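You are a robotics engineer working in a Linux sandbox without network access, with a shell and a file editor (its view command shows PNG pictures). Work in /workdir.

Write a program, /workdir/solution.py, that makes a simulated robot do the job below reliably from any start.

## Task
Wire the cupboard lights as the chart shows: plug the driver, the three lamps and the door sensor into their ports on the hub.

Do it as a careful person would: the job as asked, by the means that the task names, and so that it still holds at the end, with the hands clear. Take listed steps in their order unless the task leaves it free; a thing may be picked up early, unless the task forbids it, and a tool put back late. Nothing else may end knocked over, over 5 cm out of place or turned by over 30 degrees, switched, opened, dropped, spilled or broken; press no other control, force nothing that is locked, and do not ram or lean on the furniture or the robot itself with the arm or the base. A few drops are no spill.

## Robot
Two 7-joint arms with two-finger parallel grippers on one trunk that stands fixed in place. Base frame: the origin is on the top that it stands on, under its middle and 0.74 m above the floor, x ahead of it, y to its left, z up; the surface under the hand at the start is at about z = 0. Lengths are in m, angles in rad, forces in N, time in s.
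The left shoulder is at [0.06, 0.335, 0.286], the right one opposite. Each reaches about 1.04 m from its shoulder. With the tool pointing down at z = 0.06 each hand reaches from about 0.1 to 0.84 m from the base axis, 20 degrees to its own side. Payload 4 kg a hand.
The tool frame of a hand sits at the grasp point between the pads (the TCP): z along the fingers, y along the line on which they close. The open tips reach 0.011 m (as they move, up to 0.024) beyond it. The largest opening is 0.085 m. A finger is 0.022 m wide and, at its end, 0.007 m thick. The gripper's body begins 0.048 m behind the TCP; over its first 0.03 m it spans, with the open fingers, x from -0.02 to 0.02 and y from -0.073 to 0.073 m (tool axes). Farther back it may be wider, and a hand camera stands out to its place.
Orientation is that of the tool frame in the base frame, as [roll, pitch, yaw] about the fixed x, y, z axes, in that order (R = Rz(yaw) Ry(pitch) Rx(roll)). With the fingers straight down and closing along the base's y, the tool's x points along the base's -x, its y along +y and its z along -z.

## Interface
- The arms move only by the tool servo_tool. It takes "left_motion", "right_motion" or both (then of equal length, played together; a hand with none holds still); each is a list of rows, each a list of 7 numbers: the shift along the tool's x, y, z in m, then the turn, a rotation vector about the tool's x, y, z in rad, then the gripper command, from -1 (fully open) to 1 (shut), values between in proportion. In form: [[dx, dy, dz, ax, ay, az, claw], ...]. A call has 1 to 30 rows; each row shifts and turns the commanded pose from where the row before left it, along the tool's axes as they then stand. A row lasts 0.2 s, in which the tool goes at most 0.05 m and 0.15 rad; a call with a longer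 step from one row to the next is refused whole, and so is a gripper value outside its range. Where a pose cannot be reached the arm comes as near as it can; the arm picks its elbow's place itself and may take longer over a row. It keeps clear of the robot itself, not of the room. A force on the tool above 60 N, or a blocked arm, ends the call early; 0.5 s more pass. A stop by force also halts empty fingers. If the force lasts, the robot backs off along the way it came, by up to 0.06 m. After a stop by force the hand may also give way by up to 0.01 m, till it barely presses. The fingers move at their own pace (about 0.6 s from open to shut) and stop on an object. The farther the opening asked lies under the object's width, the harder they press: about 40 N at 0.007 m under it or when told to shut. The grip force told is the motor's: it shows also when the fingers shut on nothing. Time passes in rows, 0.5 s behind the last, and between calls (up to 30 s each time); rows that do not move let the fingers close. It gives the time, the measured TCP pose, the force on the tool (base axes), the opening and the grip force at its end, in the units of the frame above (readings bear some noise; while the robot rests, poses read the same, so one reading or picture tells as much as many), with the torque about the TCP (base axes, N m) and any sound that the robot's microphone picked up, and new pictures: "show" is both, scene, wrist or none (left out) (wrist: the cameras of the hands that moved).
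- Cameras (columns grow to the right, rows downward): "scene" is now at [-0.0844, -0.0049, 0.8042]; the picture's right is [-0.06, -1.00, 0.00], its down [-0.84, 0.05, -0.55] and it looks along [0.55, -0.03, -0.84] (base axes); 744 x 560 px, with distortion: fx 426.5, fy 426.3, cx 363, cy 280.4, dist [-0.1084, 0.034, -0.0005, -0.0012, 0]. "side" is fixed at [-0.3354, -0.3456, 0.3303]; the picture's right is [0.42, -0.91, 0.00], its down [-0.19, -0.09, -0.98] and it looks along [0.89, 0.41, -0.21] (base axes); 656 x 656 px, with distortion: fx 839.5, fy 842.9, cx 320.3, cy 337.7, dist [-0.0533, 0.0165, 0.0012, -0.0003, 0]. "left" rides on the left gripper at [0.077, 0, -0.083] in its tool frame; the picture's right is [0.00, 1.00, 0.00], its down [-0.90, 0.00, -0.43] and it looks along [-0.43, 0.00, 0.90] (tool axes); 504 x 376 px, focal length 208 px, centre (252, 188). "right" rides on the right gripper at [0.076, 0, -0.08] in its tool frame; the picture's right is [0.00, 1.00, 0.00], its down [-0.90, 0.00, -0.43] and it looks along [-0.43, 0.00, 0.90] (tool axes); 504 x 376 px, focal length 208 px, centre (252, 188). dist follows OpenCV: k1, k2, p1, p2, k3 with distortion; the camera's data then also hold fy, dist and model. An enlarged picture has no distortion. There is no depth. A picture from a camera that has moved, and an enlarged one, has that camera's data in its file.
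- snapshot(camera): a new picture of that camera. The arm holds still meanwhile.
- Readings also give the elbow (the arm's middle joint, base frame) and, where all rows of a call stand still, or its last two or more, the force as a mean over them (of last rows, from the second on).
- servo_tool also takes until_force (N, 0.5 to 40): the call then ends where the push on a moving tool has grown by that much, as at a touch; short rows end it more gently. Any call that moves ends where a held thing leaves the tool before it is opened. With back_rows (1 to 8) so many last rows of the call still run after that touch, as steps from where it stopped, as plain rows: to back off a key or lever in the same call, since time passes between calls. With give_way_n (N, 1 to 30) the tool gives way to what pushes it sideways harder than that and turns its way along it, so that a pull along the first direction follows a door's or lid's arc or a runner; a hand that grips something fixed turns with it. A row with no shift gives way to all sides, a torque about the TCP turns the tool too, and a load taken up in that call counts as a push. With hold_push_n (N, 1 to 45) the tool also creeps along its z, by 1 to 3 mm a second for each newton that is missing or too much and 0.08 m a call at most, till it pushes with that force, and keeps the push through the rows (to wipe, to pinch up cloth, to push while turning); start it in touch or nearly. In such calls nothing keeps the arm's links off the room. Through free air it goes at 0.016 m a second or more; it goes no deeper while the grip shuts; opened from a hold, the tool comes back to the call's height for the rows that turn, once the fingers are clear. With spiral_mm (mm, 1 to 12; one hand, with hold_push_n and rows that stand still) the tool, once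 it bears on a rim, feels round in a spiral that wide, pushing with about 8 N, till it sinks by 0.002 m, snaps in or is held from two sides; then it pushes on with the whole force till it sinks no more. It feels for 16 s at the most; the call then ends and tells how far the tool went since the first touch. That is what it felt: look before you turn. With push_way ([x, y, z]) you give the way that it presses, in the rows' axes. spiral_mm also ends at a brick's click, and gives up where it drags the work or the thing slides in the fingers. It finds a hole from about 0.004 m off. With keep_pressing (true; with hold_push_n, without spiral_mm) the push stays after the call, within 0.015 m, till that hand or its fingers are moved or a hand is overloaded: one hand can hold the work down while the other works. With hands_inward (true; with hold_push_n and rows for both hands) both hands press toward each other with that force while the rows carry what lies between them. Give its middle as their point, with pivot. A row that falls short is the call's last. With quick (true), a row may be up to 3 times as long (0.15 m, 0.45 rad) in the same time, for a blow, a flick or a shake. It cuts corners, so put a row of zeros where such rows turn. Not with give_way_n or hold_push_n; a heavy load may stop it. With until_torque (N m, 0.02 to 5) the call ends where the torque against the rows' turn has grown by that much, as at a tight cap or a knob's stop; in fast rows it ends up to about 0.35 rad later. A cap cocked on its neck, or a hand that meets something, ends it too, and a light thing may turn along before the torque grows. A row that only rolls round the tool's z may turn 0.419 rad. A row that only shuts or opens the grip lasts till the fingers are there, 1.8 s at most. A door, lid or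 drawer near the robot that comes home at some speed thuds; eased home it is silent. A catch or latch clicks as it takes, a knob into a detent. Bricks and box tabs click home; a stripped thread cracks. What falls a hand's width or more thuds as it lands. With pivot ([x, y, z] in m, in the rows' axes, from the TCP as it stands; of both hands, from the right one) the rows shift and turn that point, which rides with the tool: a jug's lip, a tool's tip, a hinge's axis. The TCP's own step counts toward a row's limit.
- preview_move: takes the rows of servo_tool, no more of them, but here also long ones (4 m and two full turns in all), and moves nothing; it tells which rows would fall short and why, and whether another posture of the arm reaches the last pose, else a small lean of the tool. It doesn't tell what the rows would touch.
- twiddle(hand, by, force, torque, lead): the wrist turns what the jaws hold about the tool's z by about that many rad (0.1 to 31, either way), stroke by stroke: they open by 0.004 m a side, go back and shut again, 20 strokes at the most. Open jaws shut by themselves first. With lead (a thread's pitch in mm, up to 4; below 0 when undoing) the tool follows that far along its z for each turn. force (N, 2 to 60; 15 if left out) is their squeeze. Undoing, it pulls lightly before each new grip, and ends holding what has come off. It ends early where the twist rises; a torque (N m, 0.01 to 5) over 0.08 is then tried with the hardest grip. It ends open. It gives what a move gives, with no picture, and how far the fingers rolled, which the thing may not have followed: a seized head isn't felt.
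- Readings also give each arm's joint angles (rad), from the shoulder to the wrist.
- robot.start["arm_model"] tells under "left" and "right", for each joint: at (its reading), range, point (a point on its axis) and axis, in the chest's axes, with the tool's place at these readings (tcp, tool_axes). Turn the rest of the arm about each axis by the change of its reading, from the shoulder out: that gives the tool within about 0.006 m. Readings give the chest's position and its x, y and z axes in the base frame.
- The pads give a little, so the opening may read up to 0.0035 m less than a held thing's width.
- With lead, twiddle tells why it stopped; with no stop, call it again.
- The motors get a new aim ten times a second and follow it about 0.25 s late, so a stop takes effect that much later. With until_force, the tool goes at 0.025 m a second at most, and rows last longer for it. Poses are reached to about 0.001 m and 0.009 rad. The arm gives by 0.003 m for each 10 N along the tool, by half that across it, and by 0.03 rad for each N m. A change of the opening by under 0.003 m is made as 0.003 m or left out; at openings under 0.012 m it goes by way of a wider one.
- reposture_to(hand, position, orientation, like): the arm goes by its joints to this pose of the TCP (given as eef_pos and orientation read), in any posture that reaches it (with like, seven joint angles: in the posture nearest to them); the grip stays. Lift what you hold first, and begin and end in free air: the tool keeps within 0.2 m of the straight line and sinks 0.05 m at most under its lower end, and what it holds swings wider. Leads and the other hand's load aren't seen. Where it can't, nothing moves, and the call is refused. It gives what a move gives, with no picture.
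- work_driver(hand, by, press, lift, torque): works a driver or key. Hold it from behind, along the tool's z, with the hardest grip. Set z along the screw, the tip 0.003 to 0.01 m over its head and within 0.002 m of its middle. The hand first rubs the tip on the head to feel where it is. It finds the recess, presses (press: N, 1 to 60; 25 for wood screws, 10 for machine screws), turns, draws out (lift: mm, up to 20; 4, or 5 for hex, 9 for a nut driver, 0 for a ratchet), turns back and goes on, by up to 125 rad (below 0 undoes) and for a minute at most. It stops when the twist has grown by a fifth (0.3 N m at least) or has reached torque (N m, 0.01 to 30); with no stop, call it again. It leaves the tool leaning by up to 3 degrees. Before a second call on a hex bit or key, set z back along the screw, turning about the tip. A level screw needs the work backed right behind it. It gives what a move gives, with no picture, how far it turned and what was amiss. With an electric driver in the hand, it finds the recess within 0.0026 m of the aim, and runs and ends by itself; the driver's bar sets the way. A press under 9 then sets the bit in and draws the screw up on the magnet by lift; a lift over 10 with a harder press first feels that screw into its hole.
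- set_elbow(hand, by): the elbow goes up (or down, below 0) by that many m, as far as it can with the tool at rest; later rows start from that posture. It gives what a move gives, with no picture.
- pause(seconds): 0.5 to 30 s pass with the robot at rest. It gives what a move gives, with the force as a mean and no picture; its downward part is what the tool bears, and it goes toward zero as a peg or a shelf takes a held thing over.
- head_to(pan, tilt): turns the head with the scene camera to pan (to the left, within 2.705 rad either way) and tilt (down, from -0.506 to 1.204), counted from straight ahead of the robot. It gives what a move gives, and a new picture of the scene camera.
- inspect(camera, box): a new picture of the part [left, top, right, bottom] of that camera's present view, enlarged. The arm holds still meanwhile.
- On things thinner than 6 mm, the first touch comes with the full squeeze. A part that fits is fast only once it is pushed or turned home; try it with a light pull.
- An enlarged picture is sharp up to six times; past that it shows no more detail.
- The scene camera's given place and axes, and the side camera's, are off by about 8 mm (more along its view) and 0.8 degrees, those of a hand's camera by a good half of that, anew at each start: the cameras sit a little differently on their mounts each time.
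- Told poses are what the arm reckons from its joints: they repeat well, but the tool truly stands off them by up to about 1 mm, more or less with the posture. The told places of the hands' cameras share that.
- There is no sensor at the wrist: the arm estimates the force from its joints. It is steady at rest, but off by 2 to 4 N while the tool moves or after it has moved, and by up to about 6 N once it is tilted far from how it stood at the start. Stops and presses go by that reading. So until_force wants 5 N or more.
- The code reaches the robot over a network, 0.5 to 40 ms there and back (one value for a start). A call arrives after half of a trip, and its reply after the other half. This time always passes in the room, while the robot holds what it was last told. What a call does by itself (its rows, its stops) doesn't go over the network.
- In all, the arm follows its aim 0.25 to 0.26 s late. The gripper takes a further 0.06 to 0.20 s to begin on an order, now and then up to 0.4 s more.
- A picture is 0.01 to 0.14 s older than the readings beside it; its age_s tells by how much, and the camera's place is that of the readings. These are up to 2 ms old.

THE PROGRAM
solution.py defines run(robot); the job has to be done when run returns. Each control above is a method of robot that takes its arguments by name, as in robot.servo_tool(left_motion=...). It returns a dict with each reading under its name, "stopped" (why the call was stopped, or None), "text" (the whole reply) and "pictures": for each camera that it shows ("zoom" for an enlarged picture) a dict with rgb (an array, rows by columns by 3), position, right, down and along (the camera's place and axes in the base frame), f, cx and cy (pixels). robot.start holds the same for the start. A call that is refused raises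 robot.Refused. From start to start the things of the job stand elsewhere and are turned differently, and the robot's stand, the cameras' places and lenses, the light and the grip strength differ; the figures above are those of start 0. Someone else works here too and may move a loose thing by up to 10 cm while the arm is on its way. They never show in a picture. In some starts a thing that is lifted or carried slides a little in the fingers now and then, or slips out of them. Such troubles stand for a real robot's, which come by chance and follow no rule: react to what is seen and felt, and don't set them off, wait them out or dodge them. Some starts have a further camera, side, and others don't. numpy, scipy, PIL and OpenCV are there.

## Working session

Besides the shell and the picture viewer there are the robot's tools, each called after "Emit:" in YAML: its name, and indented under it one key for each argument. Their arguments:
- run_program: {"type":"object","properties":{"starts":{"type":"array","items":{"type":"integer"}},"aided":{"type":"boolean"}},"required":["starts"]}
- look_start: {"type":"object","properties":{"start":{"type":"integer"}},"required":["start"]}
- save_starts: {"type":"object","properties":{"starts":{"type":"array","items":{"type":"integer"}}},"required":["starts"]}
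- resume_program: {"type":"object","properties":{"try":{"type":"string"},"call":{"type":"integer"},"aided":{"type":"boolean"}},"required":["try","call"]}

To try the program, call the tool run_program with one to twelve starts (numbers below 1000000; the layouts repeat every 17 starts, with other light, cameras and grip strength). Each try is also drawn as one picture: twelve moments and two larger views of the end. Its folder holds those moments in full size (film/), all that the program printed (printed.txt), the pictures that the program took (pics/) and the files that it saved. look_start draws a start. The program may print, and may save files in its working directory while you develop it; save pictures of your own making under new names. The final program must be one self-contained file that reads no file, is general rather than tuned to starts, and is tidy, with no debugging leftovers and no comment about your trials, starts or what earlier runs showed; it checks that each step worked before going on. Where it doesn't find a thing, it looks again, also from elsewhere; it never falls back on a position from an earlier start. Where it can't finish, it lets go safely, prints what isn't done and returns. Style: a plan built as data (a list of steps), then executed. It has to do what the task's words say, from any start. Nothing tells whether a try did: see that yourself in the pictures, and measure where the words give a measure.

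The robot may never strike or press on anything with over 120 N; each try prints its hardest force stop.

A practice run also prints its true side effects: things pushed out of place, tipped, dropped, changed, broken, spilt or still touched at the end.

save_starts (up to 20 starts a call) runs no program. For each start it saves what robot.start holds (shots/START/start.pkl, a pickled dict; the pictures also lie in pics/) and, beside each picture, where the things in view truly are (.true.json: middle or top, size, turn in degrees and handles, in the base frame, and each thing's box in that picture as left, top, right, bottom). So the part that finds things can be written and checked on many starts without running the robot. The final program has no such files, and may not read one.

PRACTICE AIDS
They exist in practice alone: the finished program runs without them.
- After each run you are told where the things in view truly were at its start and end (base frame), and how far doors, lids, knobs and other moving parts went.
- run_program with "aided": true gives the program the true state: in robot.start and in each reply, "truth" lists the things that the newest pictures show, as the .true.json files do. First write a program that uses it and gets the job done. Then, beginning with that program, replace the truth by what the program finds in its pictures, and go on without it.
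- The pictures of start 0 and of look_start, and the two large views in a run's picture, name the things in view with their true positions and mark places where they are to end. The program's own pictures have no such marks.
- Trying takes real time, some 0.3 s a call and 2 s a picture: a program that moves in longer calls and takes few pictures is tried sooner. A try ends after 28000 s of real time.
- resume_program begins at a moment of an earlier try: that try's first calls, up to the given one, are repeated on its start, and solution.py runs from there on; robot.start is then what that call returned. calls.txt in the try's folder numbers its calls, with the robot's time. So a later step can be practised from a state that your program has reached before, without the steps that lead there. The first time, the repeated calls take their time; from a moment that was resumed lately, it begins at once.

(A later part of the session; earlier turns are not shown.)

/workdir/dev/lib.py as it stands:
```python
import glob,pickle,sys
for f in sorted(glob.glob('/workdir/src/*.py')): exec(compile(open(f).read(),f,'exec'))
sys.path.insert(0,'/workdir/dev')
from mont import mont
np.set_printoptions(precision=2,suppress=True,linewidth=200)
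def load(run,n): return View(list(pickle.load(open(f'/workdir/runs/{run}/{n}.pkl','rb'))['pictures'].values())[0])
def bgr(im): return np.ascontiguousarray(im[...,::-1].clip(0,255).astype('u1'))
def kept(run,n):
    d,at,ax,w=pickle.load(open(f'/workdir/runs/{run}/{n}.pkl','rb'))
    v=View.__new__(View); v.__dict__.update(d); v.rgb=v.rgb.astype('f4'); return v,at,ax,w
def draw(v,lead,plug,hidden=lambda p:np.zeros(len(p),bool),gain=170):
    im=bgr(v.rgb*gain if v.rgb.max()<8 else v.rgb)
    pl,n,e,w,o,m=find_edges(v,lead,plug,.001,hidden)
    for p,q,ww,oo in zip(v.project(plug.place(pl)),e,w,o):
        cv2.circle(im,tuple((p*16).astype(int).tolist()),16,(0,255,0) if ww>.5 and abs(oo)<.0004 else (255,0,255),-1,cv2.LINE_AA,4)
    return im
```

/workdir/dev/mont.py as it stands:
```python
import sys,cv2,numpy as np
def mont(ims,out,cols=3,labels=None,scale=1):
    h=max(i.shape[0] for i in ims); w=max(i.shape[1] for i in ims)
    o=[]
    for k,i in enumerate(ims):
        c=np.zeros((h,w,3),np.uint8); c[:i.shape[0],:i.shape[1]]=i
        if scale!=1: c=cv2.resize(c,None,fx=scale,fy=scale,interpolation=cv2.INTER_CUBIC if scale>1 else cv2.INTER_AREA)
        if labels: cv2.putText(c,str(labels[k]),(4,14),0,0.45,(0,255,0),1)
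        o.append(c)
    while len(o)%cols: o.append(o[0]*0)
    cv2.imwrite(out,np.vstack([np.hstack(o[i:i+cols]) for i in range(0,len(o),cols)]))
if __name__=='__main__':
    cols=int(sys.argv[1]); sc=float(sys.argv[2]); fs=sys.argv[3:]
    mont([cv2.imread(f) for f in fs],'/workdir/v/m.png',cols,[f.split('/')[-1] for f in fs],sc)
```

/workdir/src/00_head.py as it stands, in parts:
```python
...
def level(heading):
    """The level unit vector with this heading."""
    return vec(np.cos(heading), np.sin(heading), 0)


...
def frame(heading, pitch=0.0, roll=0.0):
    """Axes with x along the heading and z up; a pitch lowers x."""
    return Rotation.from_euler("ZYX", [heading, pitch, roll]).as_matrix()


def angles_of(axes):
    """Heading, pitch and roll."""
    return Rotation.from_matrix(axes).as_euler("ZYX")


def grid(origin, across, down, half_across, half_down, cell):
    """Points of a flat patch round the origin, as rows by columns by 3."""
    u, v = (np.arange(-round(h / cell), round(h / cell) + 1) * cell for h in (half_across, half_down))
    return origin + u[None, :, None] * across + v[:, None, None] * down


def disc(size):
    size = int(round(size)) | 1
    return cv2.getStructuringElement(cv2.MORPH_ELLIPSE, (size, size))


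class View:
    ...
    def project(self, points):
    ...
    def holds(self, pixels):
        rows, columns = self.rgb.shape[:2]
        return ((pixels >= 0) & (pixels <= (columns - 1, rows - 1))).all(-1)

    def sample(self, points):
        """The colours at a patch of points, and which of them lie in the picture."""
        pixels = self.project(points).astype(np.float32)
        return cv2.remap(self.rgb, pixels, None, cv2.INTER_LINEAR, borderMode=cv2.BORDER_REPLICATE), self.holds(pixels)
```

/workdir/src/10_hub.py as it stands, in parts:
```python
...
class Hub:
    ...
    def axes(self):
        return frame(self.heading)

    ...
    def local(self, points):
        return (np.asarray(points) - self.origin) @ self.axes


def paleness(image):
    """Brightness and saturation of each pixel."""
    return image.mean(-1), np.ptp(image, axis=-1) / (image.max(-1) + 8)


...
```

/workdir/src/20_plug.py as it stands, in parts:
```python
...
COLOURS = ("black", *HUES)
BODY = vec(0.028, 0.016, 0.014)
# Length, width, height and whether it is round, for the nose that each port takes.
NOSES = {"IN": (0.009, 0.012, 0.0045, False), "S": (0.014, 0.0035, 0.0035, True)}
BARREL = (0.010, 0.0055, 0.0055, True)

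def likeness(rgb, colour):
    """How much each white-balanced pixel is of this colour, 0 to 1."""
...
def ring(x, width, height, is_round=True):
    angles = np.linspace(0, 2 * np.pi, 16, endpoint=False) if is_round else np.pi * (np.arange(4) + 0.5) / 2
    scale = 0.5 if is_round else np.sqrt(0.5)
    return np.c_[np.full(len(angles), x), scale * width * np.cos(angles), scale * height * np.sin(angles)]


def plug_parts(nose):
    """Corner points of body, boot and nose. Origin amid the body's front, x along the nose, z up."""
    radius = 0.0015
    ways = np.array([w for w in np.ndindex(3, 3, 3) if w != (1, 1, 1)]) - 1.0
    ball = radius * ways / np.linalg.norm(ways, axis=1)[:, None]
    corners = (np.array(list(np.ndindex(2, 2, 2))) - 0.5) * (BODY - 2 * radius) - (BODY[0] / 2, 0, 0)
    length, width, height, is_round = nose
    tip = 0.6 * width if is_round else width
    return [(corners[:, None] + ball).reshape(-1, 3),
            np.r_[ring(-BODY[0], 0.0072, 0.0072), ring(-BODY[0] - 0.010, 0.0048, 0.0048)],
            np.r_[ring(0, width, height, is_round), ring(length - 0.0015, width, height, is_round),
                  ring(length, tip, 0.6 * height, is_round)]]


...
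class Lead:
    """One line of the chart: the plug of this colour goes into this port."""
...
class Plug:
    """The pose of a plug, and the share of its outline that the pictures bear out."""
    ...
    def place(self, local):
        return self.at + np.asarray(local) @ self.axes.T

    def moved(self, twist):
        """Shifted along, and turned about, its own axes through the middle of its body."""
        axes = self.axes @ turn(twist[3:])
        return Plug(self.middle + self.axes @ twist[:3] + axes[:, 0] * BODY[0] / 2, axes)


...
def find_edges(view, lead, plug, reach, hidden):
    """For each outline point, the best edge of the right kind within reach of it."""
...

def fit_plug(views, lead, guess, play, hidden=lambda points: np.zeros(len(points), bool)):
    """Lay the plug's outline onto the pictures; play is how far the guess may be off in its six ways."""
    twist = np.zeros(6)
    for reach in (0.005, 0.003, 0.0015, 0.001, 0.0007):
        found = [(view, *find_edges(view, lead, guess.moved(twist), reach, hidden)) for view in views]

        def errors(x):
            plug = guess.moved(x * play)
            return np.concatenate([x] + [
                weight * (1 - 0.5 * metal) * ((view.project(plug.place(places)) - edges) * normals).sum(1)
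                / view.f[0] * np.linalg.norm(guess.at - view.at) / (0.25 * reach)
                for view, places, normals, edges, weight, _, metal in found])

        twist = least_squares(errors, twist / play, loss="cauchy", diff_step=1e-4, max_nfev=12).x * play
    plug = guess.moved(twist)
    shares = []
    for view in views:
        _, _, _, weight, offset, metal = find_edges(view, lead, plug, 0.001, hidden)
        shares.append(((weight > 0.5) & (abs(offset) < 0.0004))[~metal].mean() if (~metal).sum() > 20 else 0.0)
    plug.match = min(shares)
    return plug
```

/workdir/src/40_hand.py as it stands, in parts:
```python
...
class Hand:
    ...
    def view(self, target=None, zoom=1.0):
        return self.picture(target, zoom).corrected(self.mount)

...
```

```bash
cd /workdir; cat runs/005_start4/solution.py; ls runs/005_start4 runs/005_start4/film; python - <<'E'
import pickle,json,glob,numpy as np
s=pickle.load(open('shots/0/start.pkl','rb')); print(s['arm_model']['right']['range'])
for i in range(17):
    T={}
    for f in glob.glob(f'shots/{i}/pics/*.true.json'):
        d=json.load(open(f)); d=d if isinstance(d,list) else d.get('things',d)
        for t in d: T[t['name']]=t
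    print(i,[(n[:2],[round(x*1e3) for x in T[n]['centre'][:2]],round((T[n]['yaw']+90+180)%360-180)) for n in T if 'plug' in n])
print(list(T))
E
```

```text
import sys
sys.path.insert(0,'/workdir/dev')
from exp import *
def run(robot):
    h=Hand(robot); T={t['name']:t for t in robot.start['truth']}
    hub=survey(robot,h); R=np.radians
    pickle.dump((hub.origin,hub.heading,h.mount),open('cal.pkl','wb'))
    hub=Hub(vec(.4305,-.0755,.0375),0.)
    h.set_opening(.028)
    for n,k,nose in [('driver plug',0,.009),('left lamp plug',1,.010),('middle lamp plug',3,.010),('right lamp plug',4,.010),('sensor plug',5,.014)]:
        h.go(h.at*(1,1,0)+UP*.12)
        T={t['name']:t for t in robot.snapshot(camera='scene')['truth']}|{t['name']:t for t in robot.snapshot(camera='side')['truth']}
        t=T[n]; hd=wrap(R(t['yaw']+90)); c=vec(*t['centre']); d=level(hd)
        if k==5: hd%=2*np.pi
        front=c+d*(t['size'][2]/2-nose)
        g=front-d*.018; g[2]=.018+.0255
        h.go(g+UP*.075,hd,0)
        v=keep(h,n[0]+'_over'); u=v.project(c); keep(h,n[0]+'_overz',[u[0]-56,u[1]-42,u[0]+56,u[1]+42])
        h.go(g+UP*.02); h.go(g,step=.005,until_force=6)
        h.set_opening(0); keep(h,n[0]+'_grip',[196,180,308,264])
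        off=(front-h.at)@h.axes
        R1=pointing_down(hub.heading+R(90))
        home=hub.place(PORT_PLACES[k])-R1@off; inn=hub.axes[:,1]
        up=.035 if k<2 else .02
        h.go(g+UP*up,step=.015)
        pre=home-inn*.025
        w=h.at.copy(); w[1]=pre[1]
        if k>0: h.go(w,R(90),0,step=.015)
        w[0]=pre[0]
        h.go(w,R(90),0,step=.015,until_force=10); brief(h,'over')
        h.go(pre,step=.01); brief(h,'front')
        keep(h,n[0]+'_front'); keep(h,n[0]+'_held',[196,180,308,264]); robot.inspect(camera='side',box=[200,250,420,470])
        h.go(home-inn*(nose+.003),hub.heading+R(90),0,step=.01); log(n,'err',hub.local(h.at+h.axes@off)*1e3-PORT_PLACES[k]*1e3)
        for i in range(14):
            h.play([[0.0015,0,0,0,0,0,1]]); o=h.reading
            log('  ',hub.local(h.at+h.axes@off)*1e3-PORT_PLACES[k]*1e3,h.force,'%.1f'%np.degrees(h.lean),'snap' if 'snap' in o['text'] else '')
            if 'snap' in o['text'] or h.force[1]<-38: break
        keep(h,n[0]+'_in',[168,150,336,276])
        h.play([[0.0002*h.force[1],0,0,0,0,0,1]]); brief(h,'relax')
        h.set_opening(.028)
        log([t for t in robot.snapshot(camera='side')['truth'] if t['name']==n])
    h.go(h.at*(1,1,0)+UP*.15)
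    h.go(*looking_pose(hub.origin,R(-90),R(45),.2)); keep(h,'end',[82,61,422,315])
runs/005_start4:
cal.pkl
calls.txt
d_front.pkl
d_grip.pkl
d_held.pkl
d_in.pkl
d_over.pkl
d_overz.pkl
end.pkl
film
film.png
l_front.pkl
l_grip.pkl
l_held.pkl
l_in.pkl
l_over.pkl
l_overz.pkl
log.txt
m_front.pkl
m_grip.pkl
m_held.pkl
m_in.pkl
m_over.pkl
m_overz.pkl
pics
printed.txt
r_front.pkl
r_grip.pkl
r_held.pkl
r_in.pkl
r_over.pkl
r_overz.pkl
s_front.pkl
s_grip.pkl
s_held.pkl
s_in.pkl
s_over.pkl
s_overz.pkl
solution.py

runs/005_start4/film:
00_0s.png
01_21s.png
02_38s.png
03_49s.png
04_69s.png
05_85s.png
06_106s.png
07_127s.png
08_144s.png
09_162s.png
10_191s.png
11_212s.png
[[-3.05433, 3.05433], [-2.19911, 2.19911], [-3.05433, 3.05433], [0.03491, 2.53073], [-3.05433, 3.05433], [-2.04204, 2.04204], [-3.05433, 3.05433]]
0 [('dr', [187, -87], -1), ('le', [266, -51], -92), ('mi', [589, -93], -89), ('ri', [704, -75], -97), ('se', [786, -100], 170)]
1 [('dr', [208, -101], 4), ('le', [251, -73], -93), ('mi', [621, -76], -94), ('ri', [658, -57], -91), ('se', [778, -84], 176)]
2 [('dr', [166, -60], 8), ('le', [258, -63], -81), ('mi', [621, -61], -85), ('ri', [691, -63], -95), ('se', [728, -119], 176)]
3 [('dr', [188, -72], 7), ('le', [240, -52], -93), ('mi', [616, -83], -82), ('ri', [668, -68], -99), ('se', [741, -117], 168)]
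4 [('dr', [190, -72], 4), ('le', [256, -62], -92), ('mi', [614, -71], -90), ('ri', [688, -76], -92), ('se', [748, -83], 167)]
5 [('dr', [206, -70], 10), ('le', [255, -70], -90), ('mi', [594, -79], -91), ('ri', [683, -68], -100), ('se', [758, -65], 175)]
6 [('dr', [184, -93], 3), ('le', [246, -50], -92), ('mi', [638, -72], -84), ('ri', [681, -74], -92), ('se', [732, -112], 174)]
7 [('dr', [198, -63], -3), ('le', [262, -80], -95), ('mi', [596, -92], -90), ('ri', [641, -78], -99), ('se', [748, -85], 166)]
8 [('dr', [193, -74], 0), ('le', [276, -54], -84), ('mi', [617, -56], -96), ('ri', [704, -80], -97), ('se', [763, -75], 166)]
9 [('dr', [166, -77], 3), ('le', [261, -88], -94), ('mi', [614, -58], -90), ('ri', [672, -80], -100), ('se', [757, -103], 178)]
10 [('dr', [223, -103], 1), ('le', [248, -51], -89), ('mi', [591, -75], -89), ('ri', [653, -63], -100), ('se', [746, -83], -180)]
11 [('dr', [187, -92], 9), ('le', [245, -79], -85), ('mi', [608, -92], -92), ('ri', [692, -78], -104), ('se', [758, -121], 174)]
12 [('dr', [213, -90], -3), ('le', [267, -73], -88), ('mi', [628, -84], -88), ('ri', [662, -64], -93), ('se', [745, -73], 168)]
13 [('dr', [193, -97], 3), ('le', [276, -85], -81), ('mi', [595, -53], -89), ('ri', [674, -81], -103), ('se', [763, -113], 174)]
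14 [('dr', [168, -68], 9), ('le', [266, -78], -88), ('mi', [630, -59], -94), ('ri', [668, -73], -94), ('se', [765, -117], 176)]
15 [('dr', [181, -68], 7), ('le', [250, -55], -87), ('mi', [589, -60], -84), ('ri', [687, -88], -96), ('se', [777, -108], 168)]
16 [('dr', [213, -86], 11), ('le', [272, -81], -87), ('mi', [602, -71], -90), ('ri', [649, -76], -103), ('se', [801, -114], 175)]
['driver lead', 'driver plug', 'left lamp lead', 'left lamp plug', 'middle lamp lead', 'middle lamp plug', 'right lamp lead', 'right lamp plug', 'sensor lead', 'sensor plug', 'wiring chart']
```

View /workdir/runs/005_start4/film.png

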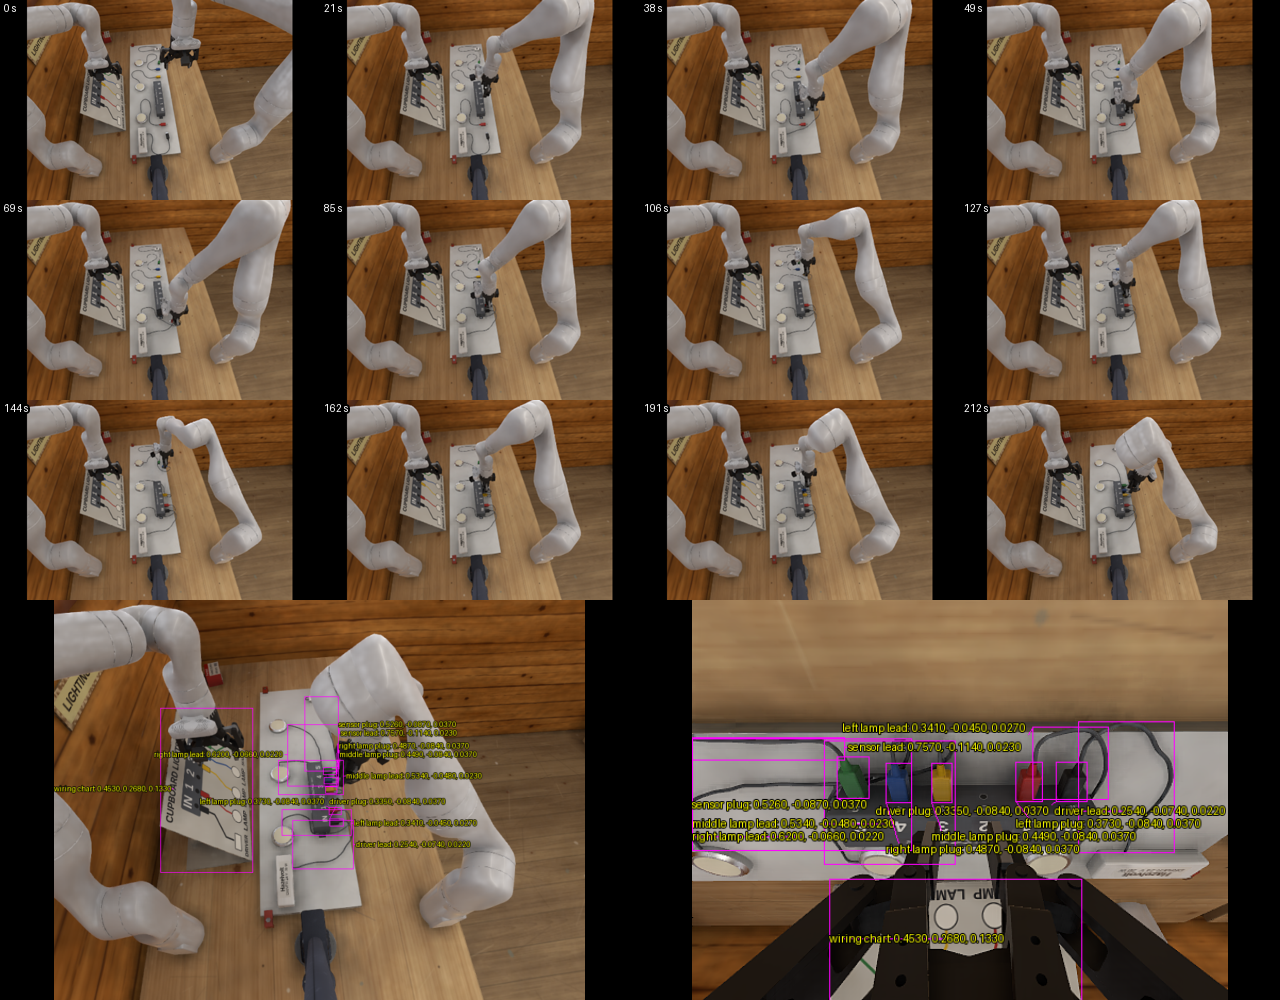

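```bash
cd /workdir; ls runs/005_start4/pics | tail -32 | tr '\n' ' '; python dev/mont.py 3 1 $(ls runs/005_start4/pics/*zoom*.png | tail -1) $(ls runs/005_start4/pics/*right*.png | tail -5)
```

```text
153_right.json 153_right.png 154_zoom.json 154_zoom.png 155_zoom.json 155_zoom.png 171_zoom.json 171_zoom.png 174_side.json 174_side.png 176_scene.json 176_scene.png 177_side.json 177_side.png 179_right.json 179_right.png 180_zoom.json 180_zoom.png 185_zoom.json 185_zoom.png 191_right.json 191_right.png 192_zoom.json 192_zoom.png 193_zoom.json 193_zoom.png 210_zoom.json 210_zoom.png 213_side.json 213_side.png 217_zoom.json 217_zoom.png 
```

View /workdir/v/m.png

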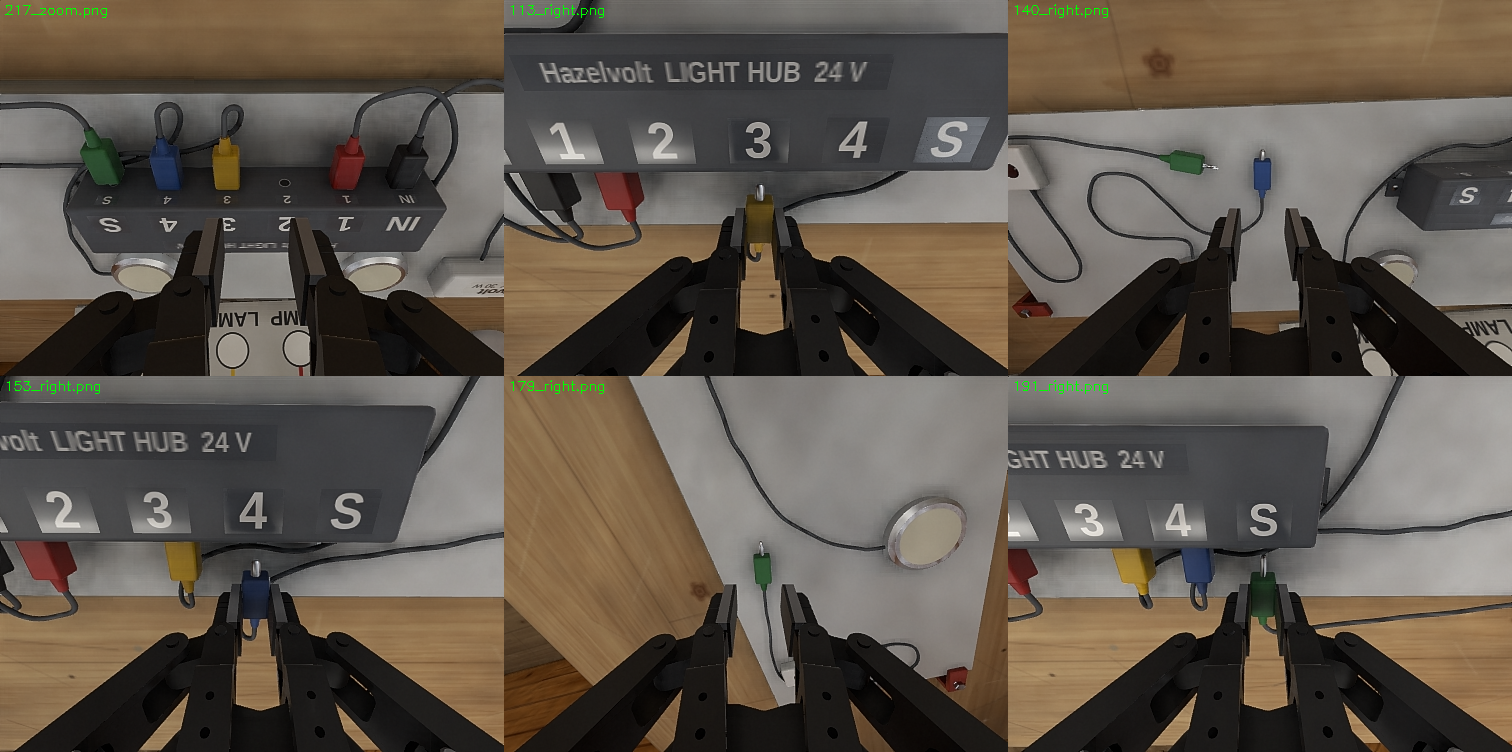

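```bash
cd /workdir; python - <<'E'
import re
s=open('src/20_plug.py').read()
s=s.replace('BODY = vec(0.028, 0.016, 0.014)','BODY = vec(0.0275, 0.0156, 0.0136)')
s=s.replace('{"IN": (0.009, 0.012, 0.0045, False), "S": (0.014, 0.0035, 0.0035, True)}','{"IN": (0.009, 0.0118, 0.0045, False), "S": (0.0138, 0.0034, 0.0034, True)}')
s=s.replace('BARREL = (0.010, 0.0055, 0.0055, True)','BARREL = (0.0098, 0.0055, 0.0055, True)')
s=s.replace('radius = 0.0015','radius = 0.0014').replace('ring(-BODY[0], 0.0072, 0.0072), ring(-BODY[0] - 0.010, 0.0048, 0.0048)','ring(-BODY[0], 0.008, 0.008), ring(-BODY[0] - 0.0103, 0.005, 0.005)')
open('src/20_plug.py','w').write(s)
E
cat > dev/t_dims3.py <<'E'
from t_dims import *
for r,n,k,v,lead,g,hid in data:
    g=fit_plug([v],lead,g,vec(.003,.003,1e-5,1e-4,1e-4,.1),hid)
    p=fit_plug([v],lead,g,vec(.003,.003,.003,.1,.1,.1),hid)
    q=fit_plug([v],lead,g,vec(.002,.0007,.002,.03,.07,.03),hid)
    tip=vec(lead.nose_length,0,0)
    print(r,n,k,round(g.match,2),(p.place(tip)-g.place(tip))@g.axes*1e3,np.degrees(angles_of(g.axes.T@p.axes)),round(p.match,2),(q.place(tip)-g.place(tip))@g.axes*1e3,np.degrees(angles_of(g.axes.T@q.axes)))
E
cd dev; python t_dims3.py
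```

```text
006_start0 driver plug overz 1.0 [-0.34  0.01  0.05] [ 0.   -1.31  0.11] 1.0 [-0.31 -0.    0.02] [-0.01 -1.12  0.02]
006_start0 driver plug grip 0.95 [-0.32  0.   -0.53] [ 0.04  0.17 -0.06] 0.95 [-0.3   0.   -0.48] [ 0.02  0.16 -0.07]
006_start0 left lamp plug overz 1.0 [-0.08 -0.01 -0.24] [-0.02  0.13 -0.11] 1.0 [-0.02 -0.02 -0.11] [-0.04  0.05 -0.06]
006_start0 left lamp plug grip 1.0 [-0.43 -0.04 -0.96] [-0.03  0.68  0.78] 1.0 [-0.34 -0.04 -0.76] [-0.05  0.52  0.67]
006_start0 sensor plug overz 1.0 [-0.43 -0.08 -0.91] [-0.05  0.48 -0.46] 0.99 [-0.4  -0.07 -0.8 ] [-0.03  0.36 -0.51]
006_start0 sensor plug grip 0.93 [0.17 0.12 0.18] [ 0.12 -0.25 -3.83] 0.91 [0.22 0.13 0.19] [ 0.13 -0.22 -3.88]
006_start8 driver plug overz 1.0 [-0.01 -0.    0.68] [ 0.   -1.26  0.02] 1.0 [-0.05  0.    0.61] [ 0.01 -1.22  0.05]
006_start8 driver plug grip 0.98 [-0.43  0.02 -0.87] [0.01 0.67 0.62] 1.0 [-0.43  0.01 -0.86] [0.   0.65 0.56]
006_start8 left lamp plug overz 1.0 [ 0.31 -0.05  0.71] [-0.03 -0.3  -0.68] 1.0 [ 0.34 -0.03  0.71] [-0.02 -0.27 -0.52]
006_start8 left lamp plug grip 1.0 [-0.12 -0.05 -0.17] [-0.07  0.01  1.35] 1.0 [-0.1  -0.04 -0.14] [-0.06 -0.04  1.19]
006_start8 sensor plug overz 1.0 [-0.09 -0.06 -0.59] [-0.08  0.83 -0.5 ] 1.0 [-0.07 -0.06 -0.53] [-0.08  0.76 -0.51]
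006_start8 sensor plug grip 0.71 [2.11 0.39 2.43] [ 0.28 -1.17 -6.39] 0.99 [2.09 0.35 2.32] [ 0.24 -1.03 -6.56]
006_start16 driver plug overz 0.98 [-0.39  0.01 -0.4 ] [ 0.   -0.67  0.04] 0.98 [-0.39  0.01 -0.4 ] [-0.01 -0.68  0.07]
006_start16 driver plug grip 1.0 [-0.31 -0.   -0.86] [-0.01  0.99 -0.12] 1.0 [-0.27 -0.01 -0.8 ] [-0.    0.99 -0.1 ]
006_start16 left lamp plug overz 1.0 [-0.04 -0.02 -0.16] [ 0.    0.2  -0.23] 1.0 [-0.01 -0.02 -0.09] [ 0.01  0.16 -0.35]
006_start16 left lamp plug grip 1.0 [0.19 0.09 1.25] [ 0.13 -2.12 -1.41] 0.95 [0.32 0.1  1.67] [ 0.12 -2.56 -0.84]
006_start16 sensor plug overz 1.0 [-0.46 -0.08 -0.65] [-0.05 -0.12  0.58] 1.0 [-0.39 -0.06 -0.53] [-0.03 -0.17  0.46]
006_start16 sensor plug grip 0.87 [1.19 0.19 1.78] [ 0.18 -1.47 -5.34] 0.97 [1.19 0.21 1.75] [ 0.23 -1.42 -5.5 ]
```

```bash
cd /workdir; cat > src/30_search.py <<'E'
def spot_plugs(view, hub, colour):
    """Plug-sized patches of this colour on and about the board, as (middle, heading either way), likeliest first."""
    cell = 0.001
    under_camera = vec(*view.at[:2], hub.board_z + BODY[2] / 2)
    points = grid(under_camera, hub.axes[:, 0], -hub.axes[:, 1], 0.24, 0.24, cell)
    image, seen = view.sample(points)
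    rays = points - view.at
    for height in np.linspace(HUB_LOW[2], HUB_HIGH[2], 12):
        passing = hub.local(view.at + rays * ((hub.origin[2] + height - view.at[2]) / rays[..., 2:]))[..., :2]
        seen &= ~((passing > HUB_LOW[:2] - 0.002) & (passing < HUB_HIGH[:2] + 0.002)).all(-1)
    seen &= abs(hub.local(points)[..., 1]) < 0.2
    mask = cv2.morphologyEx(((likeness(image, colour) > 0.5) & seen).astype(np.uint8), cv2.MORPH_CLOSE, disc(3))
    mask = cv2.morphologyEx(mask, cv2.MORPH_OPEN, disc(0.0095 / cell))
    found = []
    for patch in cv2.findContours(mask, cv2.RETR_EXTERNAL, cv2.CHAIN_APPROX_NONE)[0]:
        (u, v), (length, width), angle = cv2.minAreaRect(patch)
        if length < width:
            length, width, angle = width, length, angle - 90
        if 0.016 < length * cell < 0.055 and width * cell < 0.038:
            oddness = np.hypot(length * cell - 0.031, width * cell - 0.018)
            found.append((oddness, points[round(v), round(u)], hub.heading - np.radians(angle)))
    return [patch[1:] for patch in sorted(found, key=lambda patch: patch[0])]


def identify_plug(view, lead, middle, heading):
    """The best fit of the plug to a patch, trying both ways round, flat and on its side."""
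    fits = [fit_plug(view, lead, Plug(middle + level(way) * BODY[0] / 2, frame(way, 0, roll)), FREE_PLAY)
            for roll in (0, np.pi / 2) for way in (heading, heading + np.pi)]
    return max(fits, key=lambda plug: plug.match)


# ---------------------------------------------------------------- the chart

def chart_labels(view):
    """The pixels of the six labels on the chart's dark bar, IN first, and their height; or None."""
    grey, saturation = paleness(cv2.GaussianBlur(view.rgb, (0, 0), 0.8))
    paper = cv2.dilate(grey, disc(61))
    patches, family = cv2.findContours(((grey < 0.62 * paper) & (saturation < 0.4)).astype(np.uint8),
                                       cv2.RETR_CCOMP, cv2.CHAIN_APPROX_NONE)
    for bar in range(len(patches)):
        glyphs = [cv2.boundingRect(p) for p, ties in zip(patches, family[0]) if ties[3] == bar]
        glyphs = np.array(sorted(g for g in glyphs if g[3] > 8), float).reshape(-1, 4)
        if len(glyphs) not in (6, 7):
            continue
        height = np.median(glyphs[:, 3])
        boxes = [np.r_[glyphs[0, :2], glyphs[0, :2] + glyphs[0, 2:]]]
        for low, high in zip(glyphs[1:, :2], glyphs[1:, :2] + glyphs[1:, 2:]):
            if low[0] - boxes[-1][2] < 0.35 * height:
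                boxes[-1][2] = high[0]
            else:
                boxes.append(np.r_[low, high])
        boxes = np.array(boxes)
        centres, widths = (boxes[:, :2] + boxes[:, 2:]) / 2, boxes[:, 2] - boxes[:, 0]
        steps = np.linalg.norm(np.diff(centres, axis=0), axis=1)
        if len(boxes) == len(PORTS) and np.ptp(steps) < 0.35 * steps.mean() and widths.argmax() in (0, len(PORTS) - 1):
            return (centres if widths.argmax() == 0 else centres[::-1]), height
    return None


def chart_leads(view):
    """The leads that the chart shows, by the colour of the plug drawn under each label; or None."""
    found = chart_labels(view)
    if found is None:
        return None
    labels, height = found
    right = (labels[-1] - labels[0]) / (len(PORTS) - 1)
    down = vec(-right[1], right[0]) * height / np.linalg.norm(right)
    leads = []
    for port, label in zip(PORTS, labels):
        pixels = grid(label + 2.3 * down, right, down, 0.45, 0.25, 0.025).astype(np.float32)
        if not view.holds(pixels).all():
            return None
        patch = cv2.remap(view.rgb, pixels, None, cv2.INTER_LINEAR)
        patch /= patch[patch.mean(2) >= np.percentile(patch.mean(2), 70)].mean(0)
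        shares = {colour: likeness(patch, colour).mean() for colour in COLOURS}
        colour = max(shares, key=shares.get)
        print(port, {k: round(float(x), 2) for k, x in shares.items()})  #DBG
        if shares[colour] > 0.15:
            leads.append(Lead(colour, port))
    return leads if sorted(lead.colour for lead in leads) == sorted(COLOURS) else None


E
python - <<'E'
s=open('/workdir/src/20_plug.py').read()
a=s.index('def fit_plug')
s=s[:a]+'''def fit_plug(view, lead, guess, play, hidden=lambda points: np.zeros(len(points), bool)):
    """Lay the plug's outline onto the picture; play is how far the guess may be off in its six ways."""
    twist = np.zeros(6)
    scale = view.f[0] / np.linalg.norm(guess.at - view.at)
    for reach in (0.005, 0.003, 0.0015, 0.001, 0.0007):
        places, normals, edges, weight, _, metal = find_edges(view, lead, guess.moved(twist), reach, hidden)

        def errors(x):
            off = ((view.project(guess.moved(x * play).place(places)) - edges) * normals).sum(1) / scale
            return np.r_[x, weight * (1 - 0.5 * metal) * off / (0.25 * reach)]

        twist = least_squares(errors, twist / play, loss="cauchy", diff_step=1e-4, max_nfev=12).x * play
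    plug = guess.moved(twist)
    _, _, _, weight, offset, metal = find_edges(view, lead, plug, 0.001, hidden)
    if (~metal).sum() > 20:
        plug.match = ((weight > 0.5) & (abs(offset) < 0.0004))[~metal].mean()
    return plug


'''
s=s.replace('''BARREL = (0.0098, 0.0055, 0.0055, True)
''','''BARREL = (0.0098, 0.0055, 0.0055, True)
# How far a guessed pose may be off: along the plug's x, y and z, then about them.
FREE_PLAY = vec(0.004, 0.004, 0.008, 0.05, 0.08, 0.15)
LYING_PLAY = vec(0.004, 0.004, 0.0005, 0.005, 0.005, 0.15)
HELD_PLAY = vec(0.002, 0.0007, 0.002, 0.02, 0.07, 0.02)
''')
open('/workdir/src/20_plug.py','w').write(s)
E
cat > dev/t2.py <<'E'
from lib import *
for r in ['006_start0','006_start8','006_start16']:
    o,hd,T=pickle.load(open(f'/workdir/runs/{r}/cal.pkl','rb')); hub=Hub(o,hd)
    v=kept(r,'search0')[0]
    pts=hub.place(grid(vec(-.15,.03,-.019),vec(1,0,0),vec(0,1,0),.06,.06,.002)); im,seen=v.sample(pts); g=im.mean(2)
    white=np.median(im[seen&(g>=np.percentile(g[seen],60))],axis=0); print(white)
    for n in ['chart','chartz']:
        v=kept(r,n)[0]; v.rgb/=white; print(n,chart_leads(v))
    for n in ['search0','search1']:
        v=kept(r,n)[0]; v.rgb/=white
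        for c in COLOURS: print(n,c,[(np.round(p*1e3).tolist(),round(np.degrees(h))) for p,h in spot_plugs(v,hub,c)])
    print([(n,t['centre']) for n,t in T.items() if 'plug' in n])
E
cd dev; python t2.py
```

```text
[166.29 164.19 166.28]
chart None
chartz None
search0 black [([180.0, -87.0, 25.0], 0)]
search0 red [([266.0, -44.0, 25.0], 90), ([87.0, 107.0, 25.0], 38)]
search0 yellow []
search0 green []
search0 blue []
search1 black []
search1 red []
search1 yellow [([588.0, -85.0, 25.0], -90)]
search1 green [([794.0, -101.0, 25.0], -9)]
search1 blue [([704.0, -69.0, 25.0], 82)]
[('driver plug', [0.187, -0.087, 0.025]), ('left lamp plug', [0.266, -0.051, 0.025]), ('middle lamp plug', [0.589, -0.093, 0.025]), ('right lamp plug', [0.704, -0.075, 0.025]), ('sensor plug', [0.786, -0.1, 0.025])]
[199.65 192.71 187.72]
chart None
chartz None
search0 black [([186.0, -74.0, 25.0], 0), ([80.0, -117.0, 25.0], 10), ([83.0, -145.0, 25.0], 17)]
search0 red [([275.0, -47.0, 25.0], -84), ([87.0, 108.0, 25.0], 38)]
search0 yellow []
search0 green []
search0 blue []
search1 black [([504.0, -7.0, 25.0], 0), ([514.0, -116.0, 25.0], 9), ([515.0, -143.0, 25.0], 18)]
search1 red []
search1 yellow [([617.0, -48.0, 25.0], 84)]
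search1 green [([773.0, -75.0, 25.0], -14)]
search1 blue [([704.0, -73.0, 25.0], 82)]
[('driver plug', [0.193, -0.074, 0.025]), ('left lamp plug', [0.276, -0.054, 0.025]), ('middle lamp plug', [0.617, -0.056, 0.025]), ('right lamp plug', [0.704, -0.08, 0.025]), ('sensor plug', [0.763, -0.075, 0.025])]
[164.73 172.28 171.97]
chart None
chartz None
search0 black [([205.0, -86.0, 25.0], 9), ([78.0, -116.0, 25.0], 10)]
search0 red [([271.0, -74.0, 25.0], -90), ([85.0, 108.0, 25.0], 37)]
search0 yellow []
search0 green []
search0 blue []
search1 black []
search1 red []
search1 yellow [([600.0, -64.0, 25.0], -90)]
search1 green []
search1 blue [([649.0, -70.0, 25.0], 79)]
[('driver plug', [0.213, -0.086, 0.025]), ('left lamp plug', [0.272, -0.081, 0.025]), ('middle lamp plug', [0.602, -0.071, 0.025]), ('right lamp plug', [0.649, -0.076, 0.025]), ('sensor plug', [0.801, -0.114, 0.025])]
```

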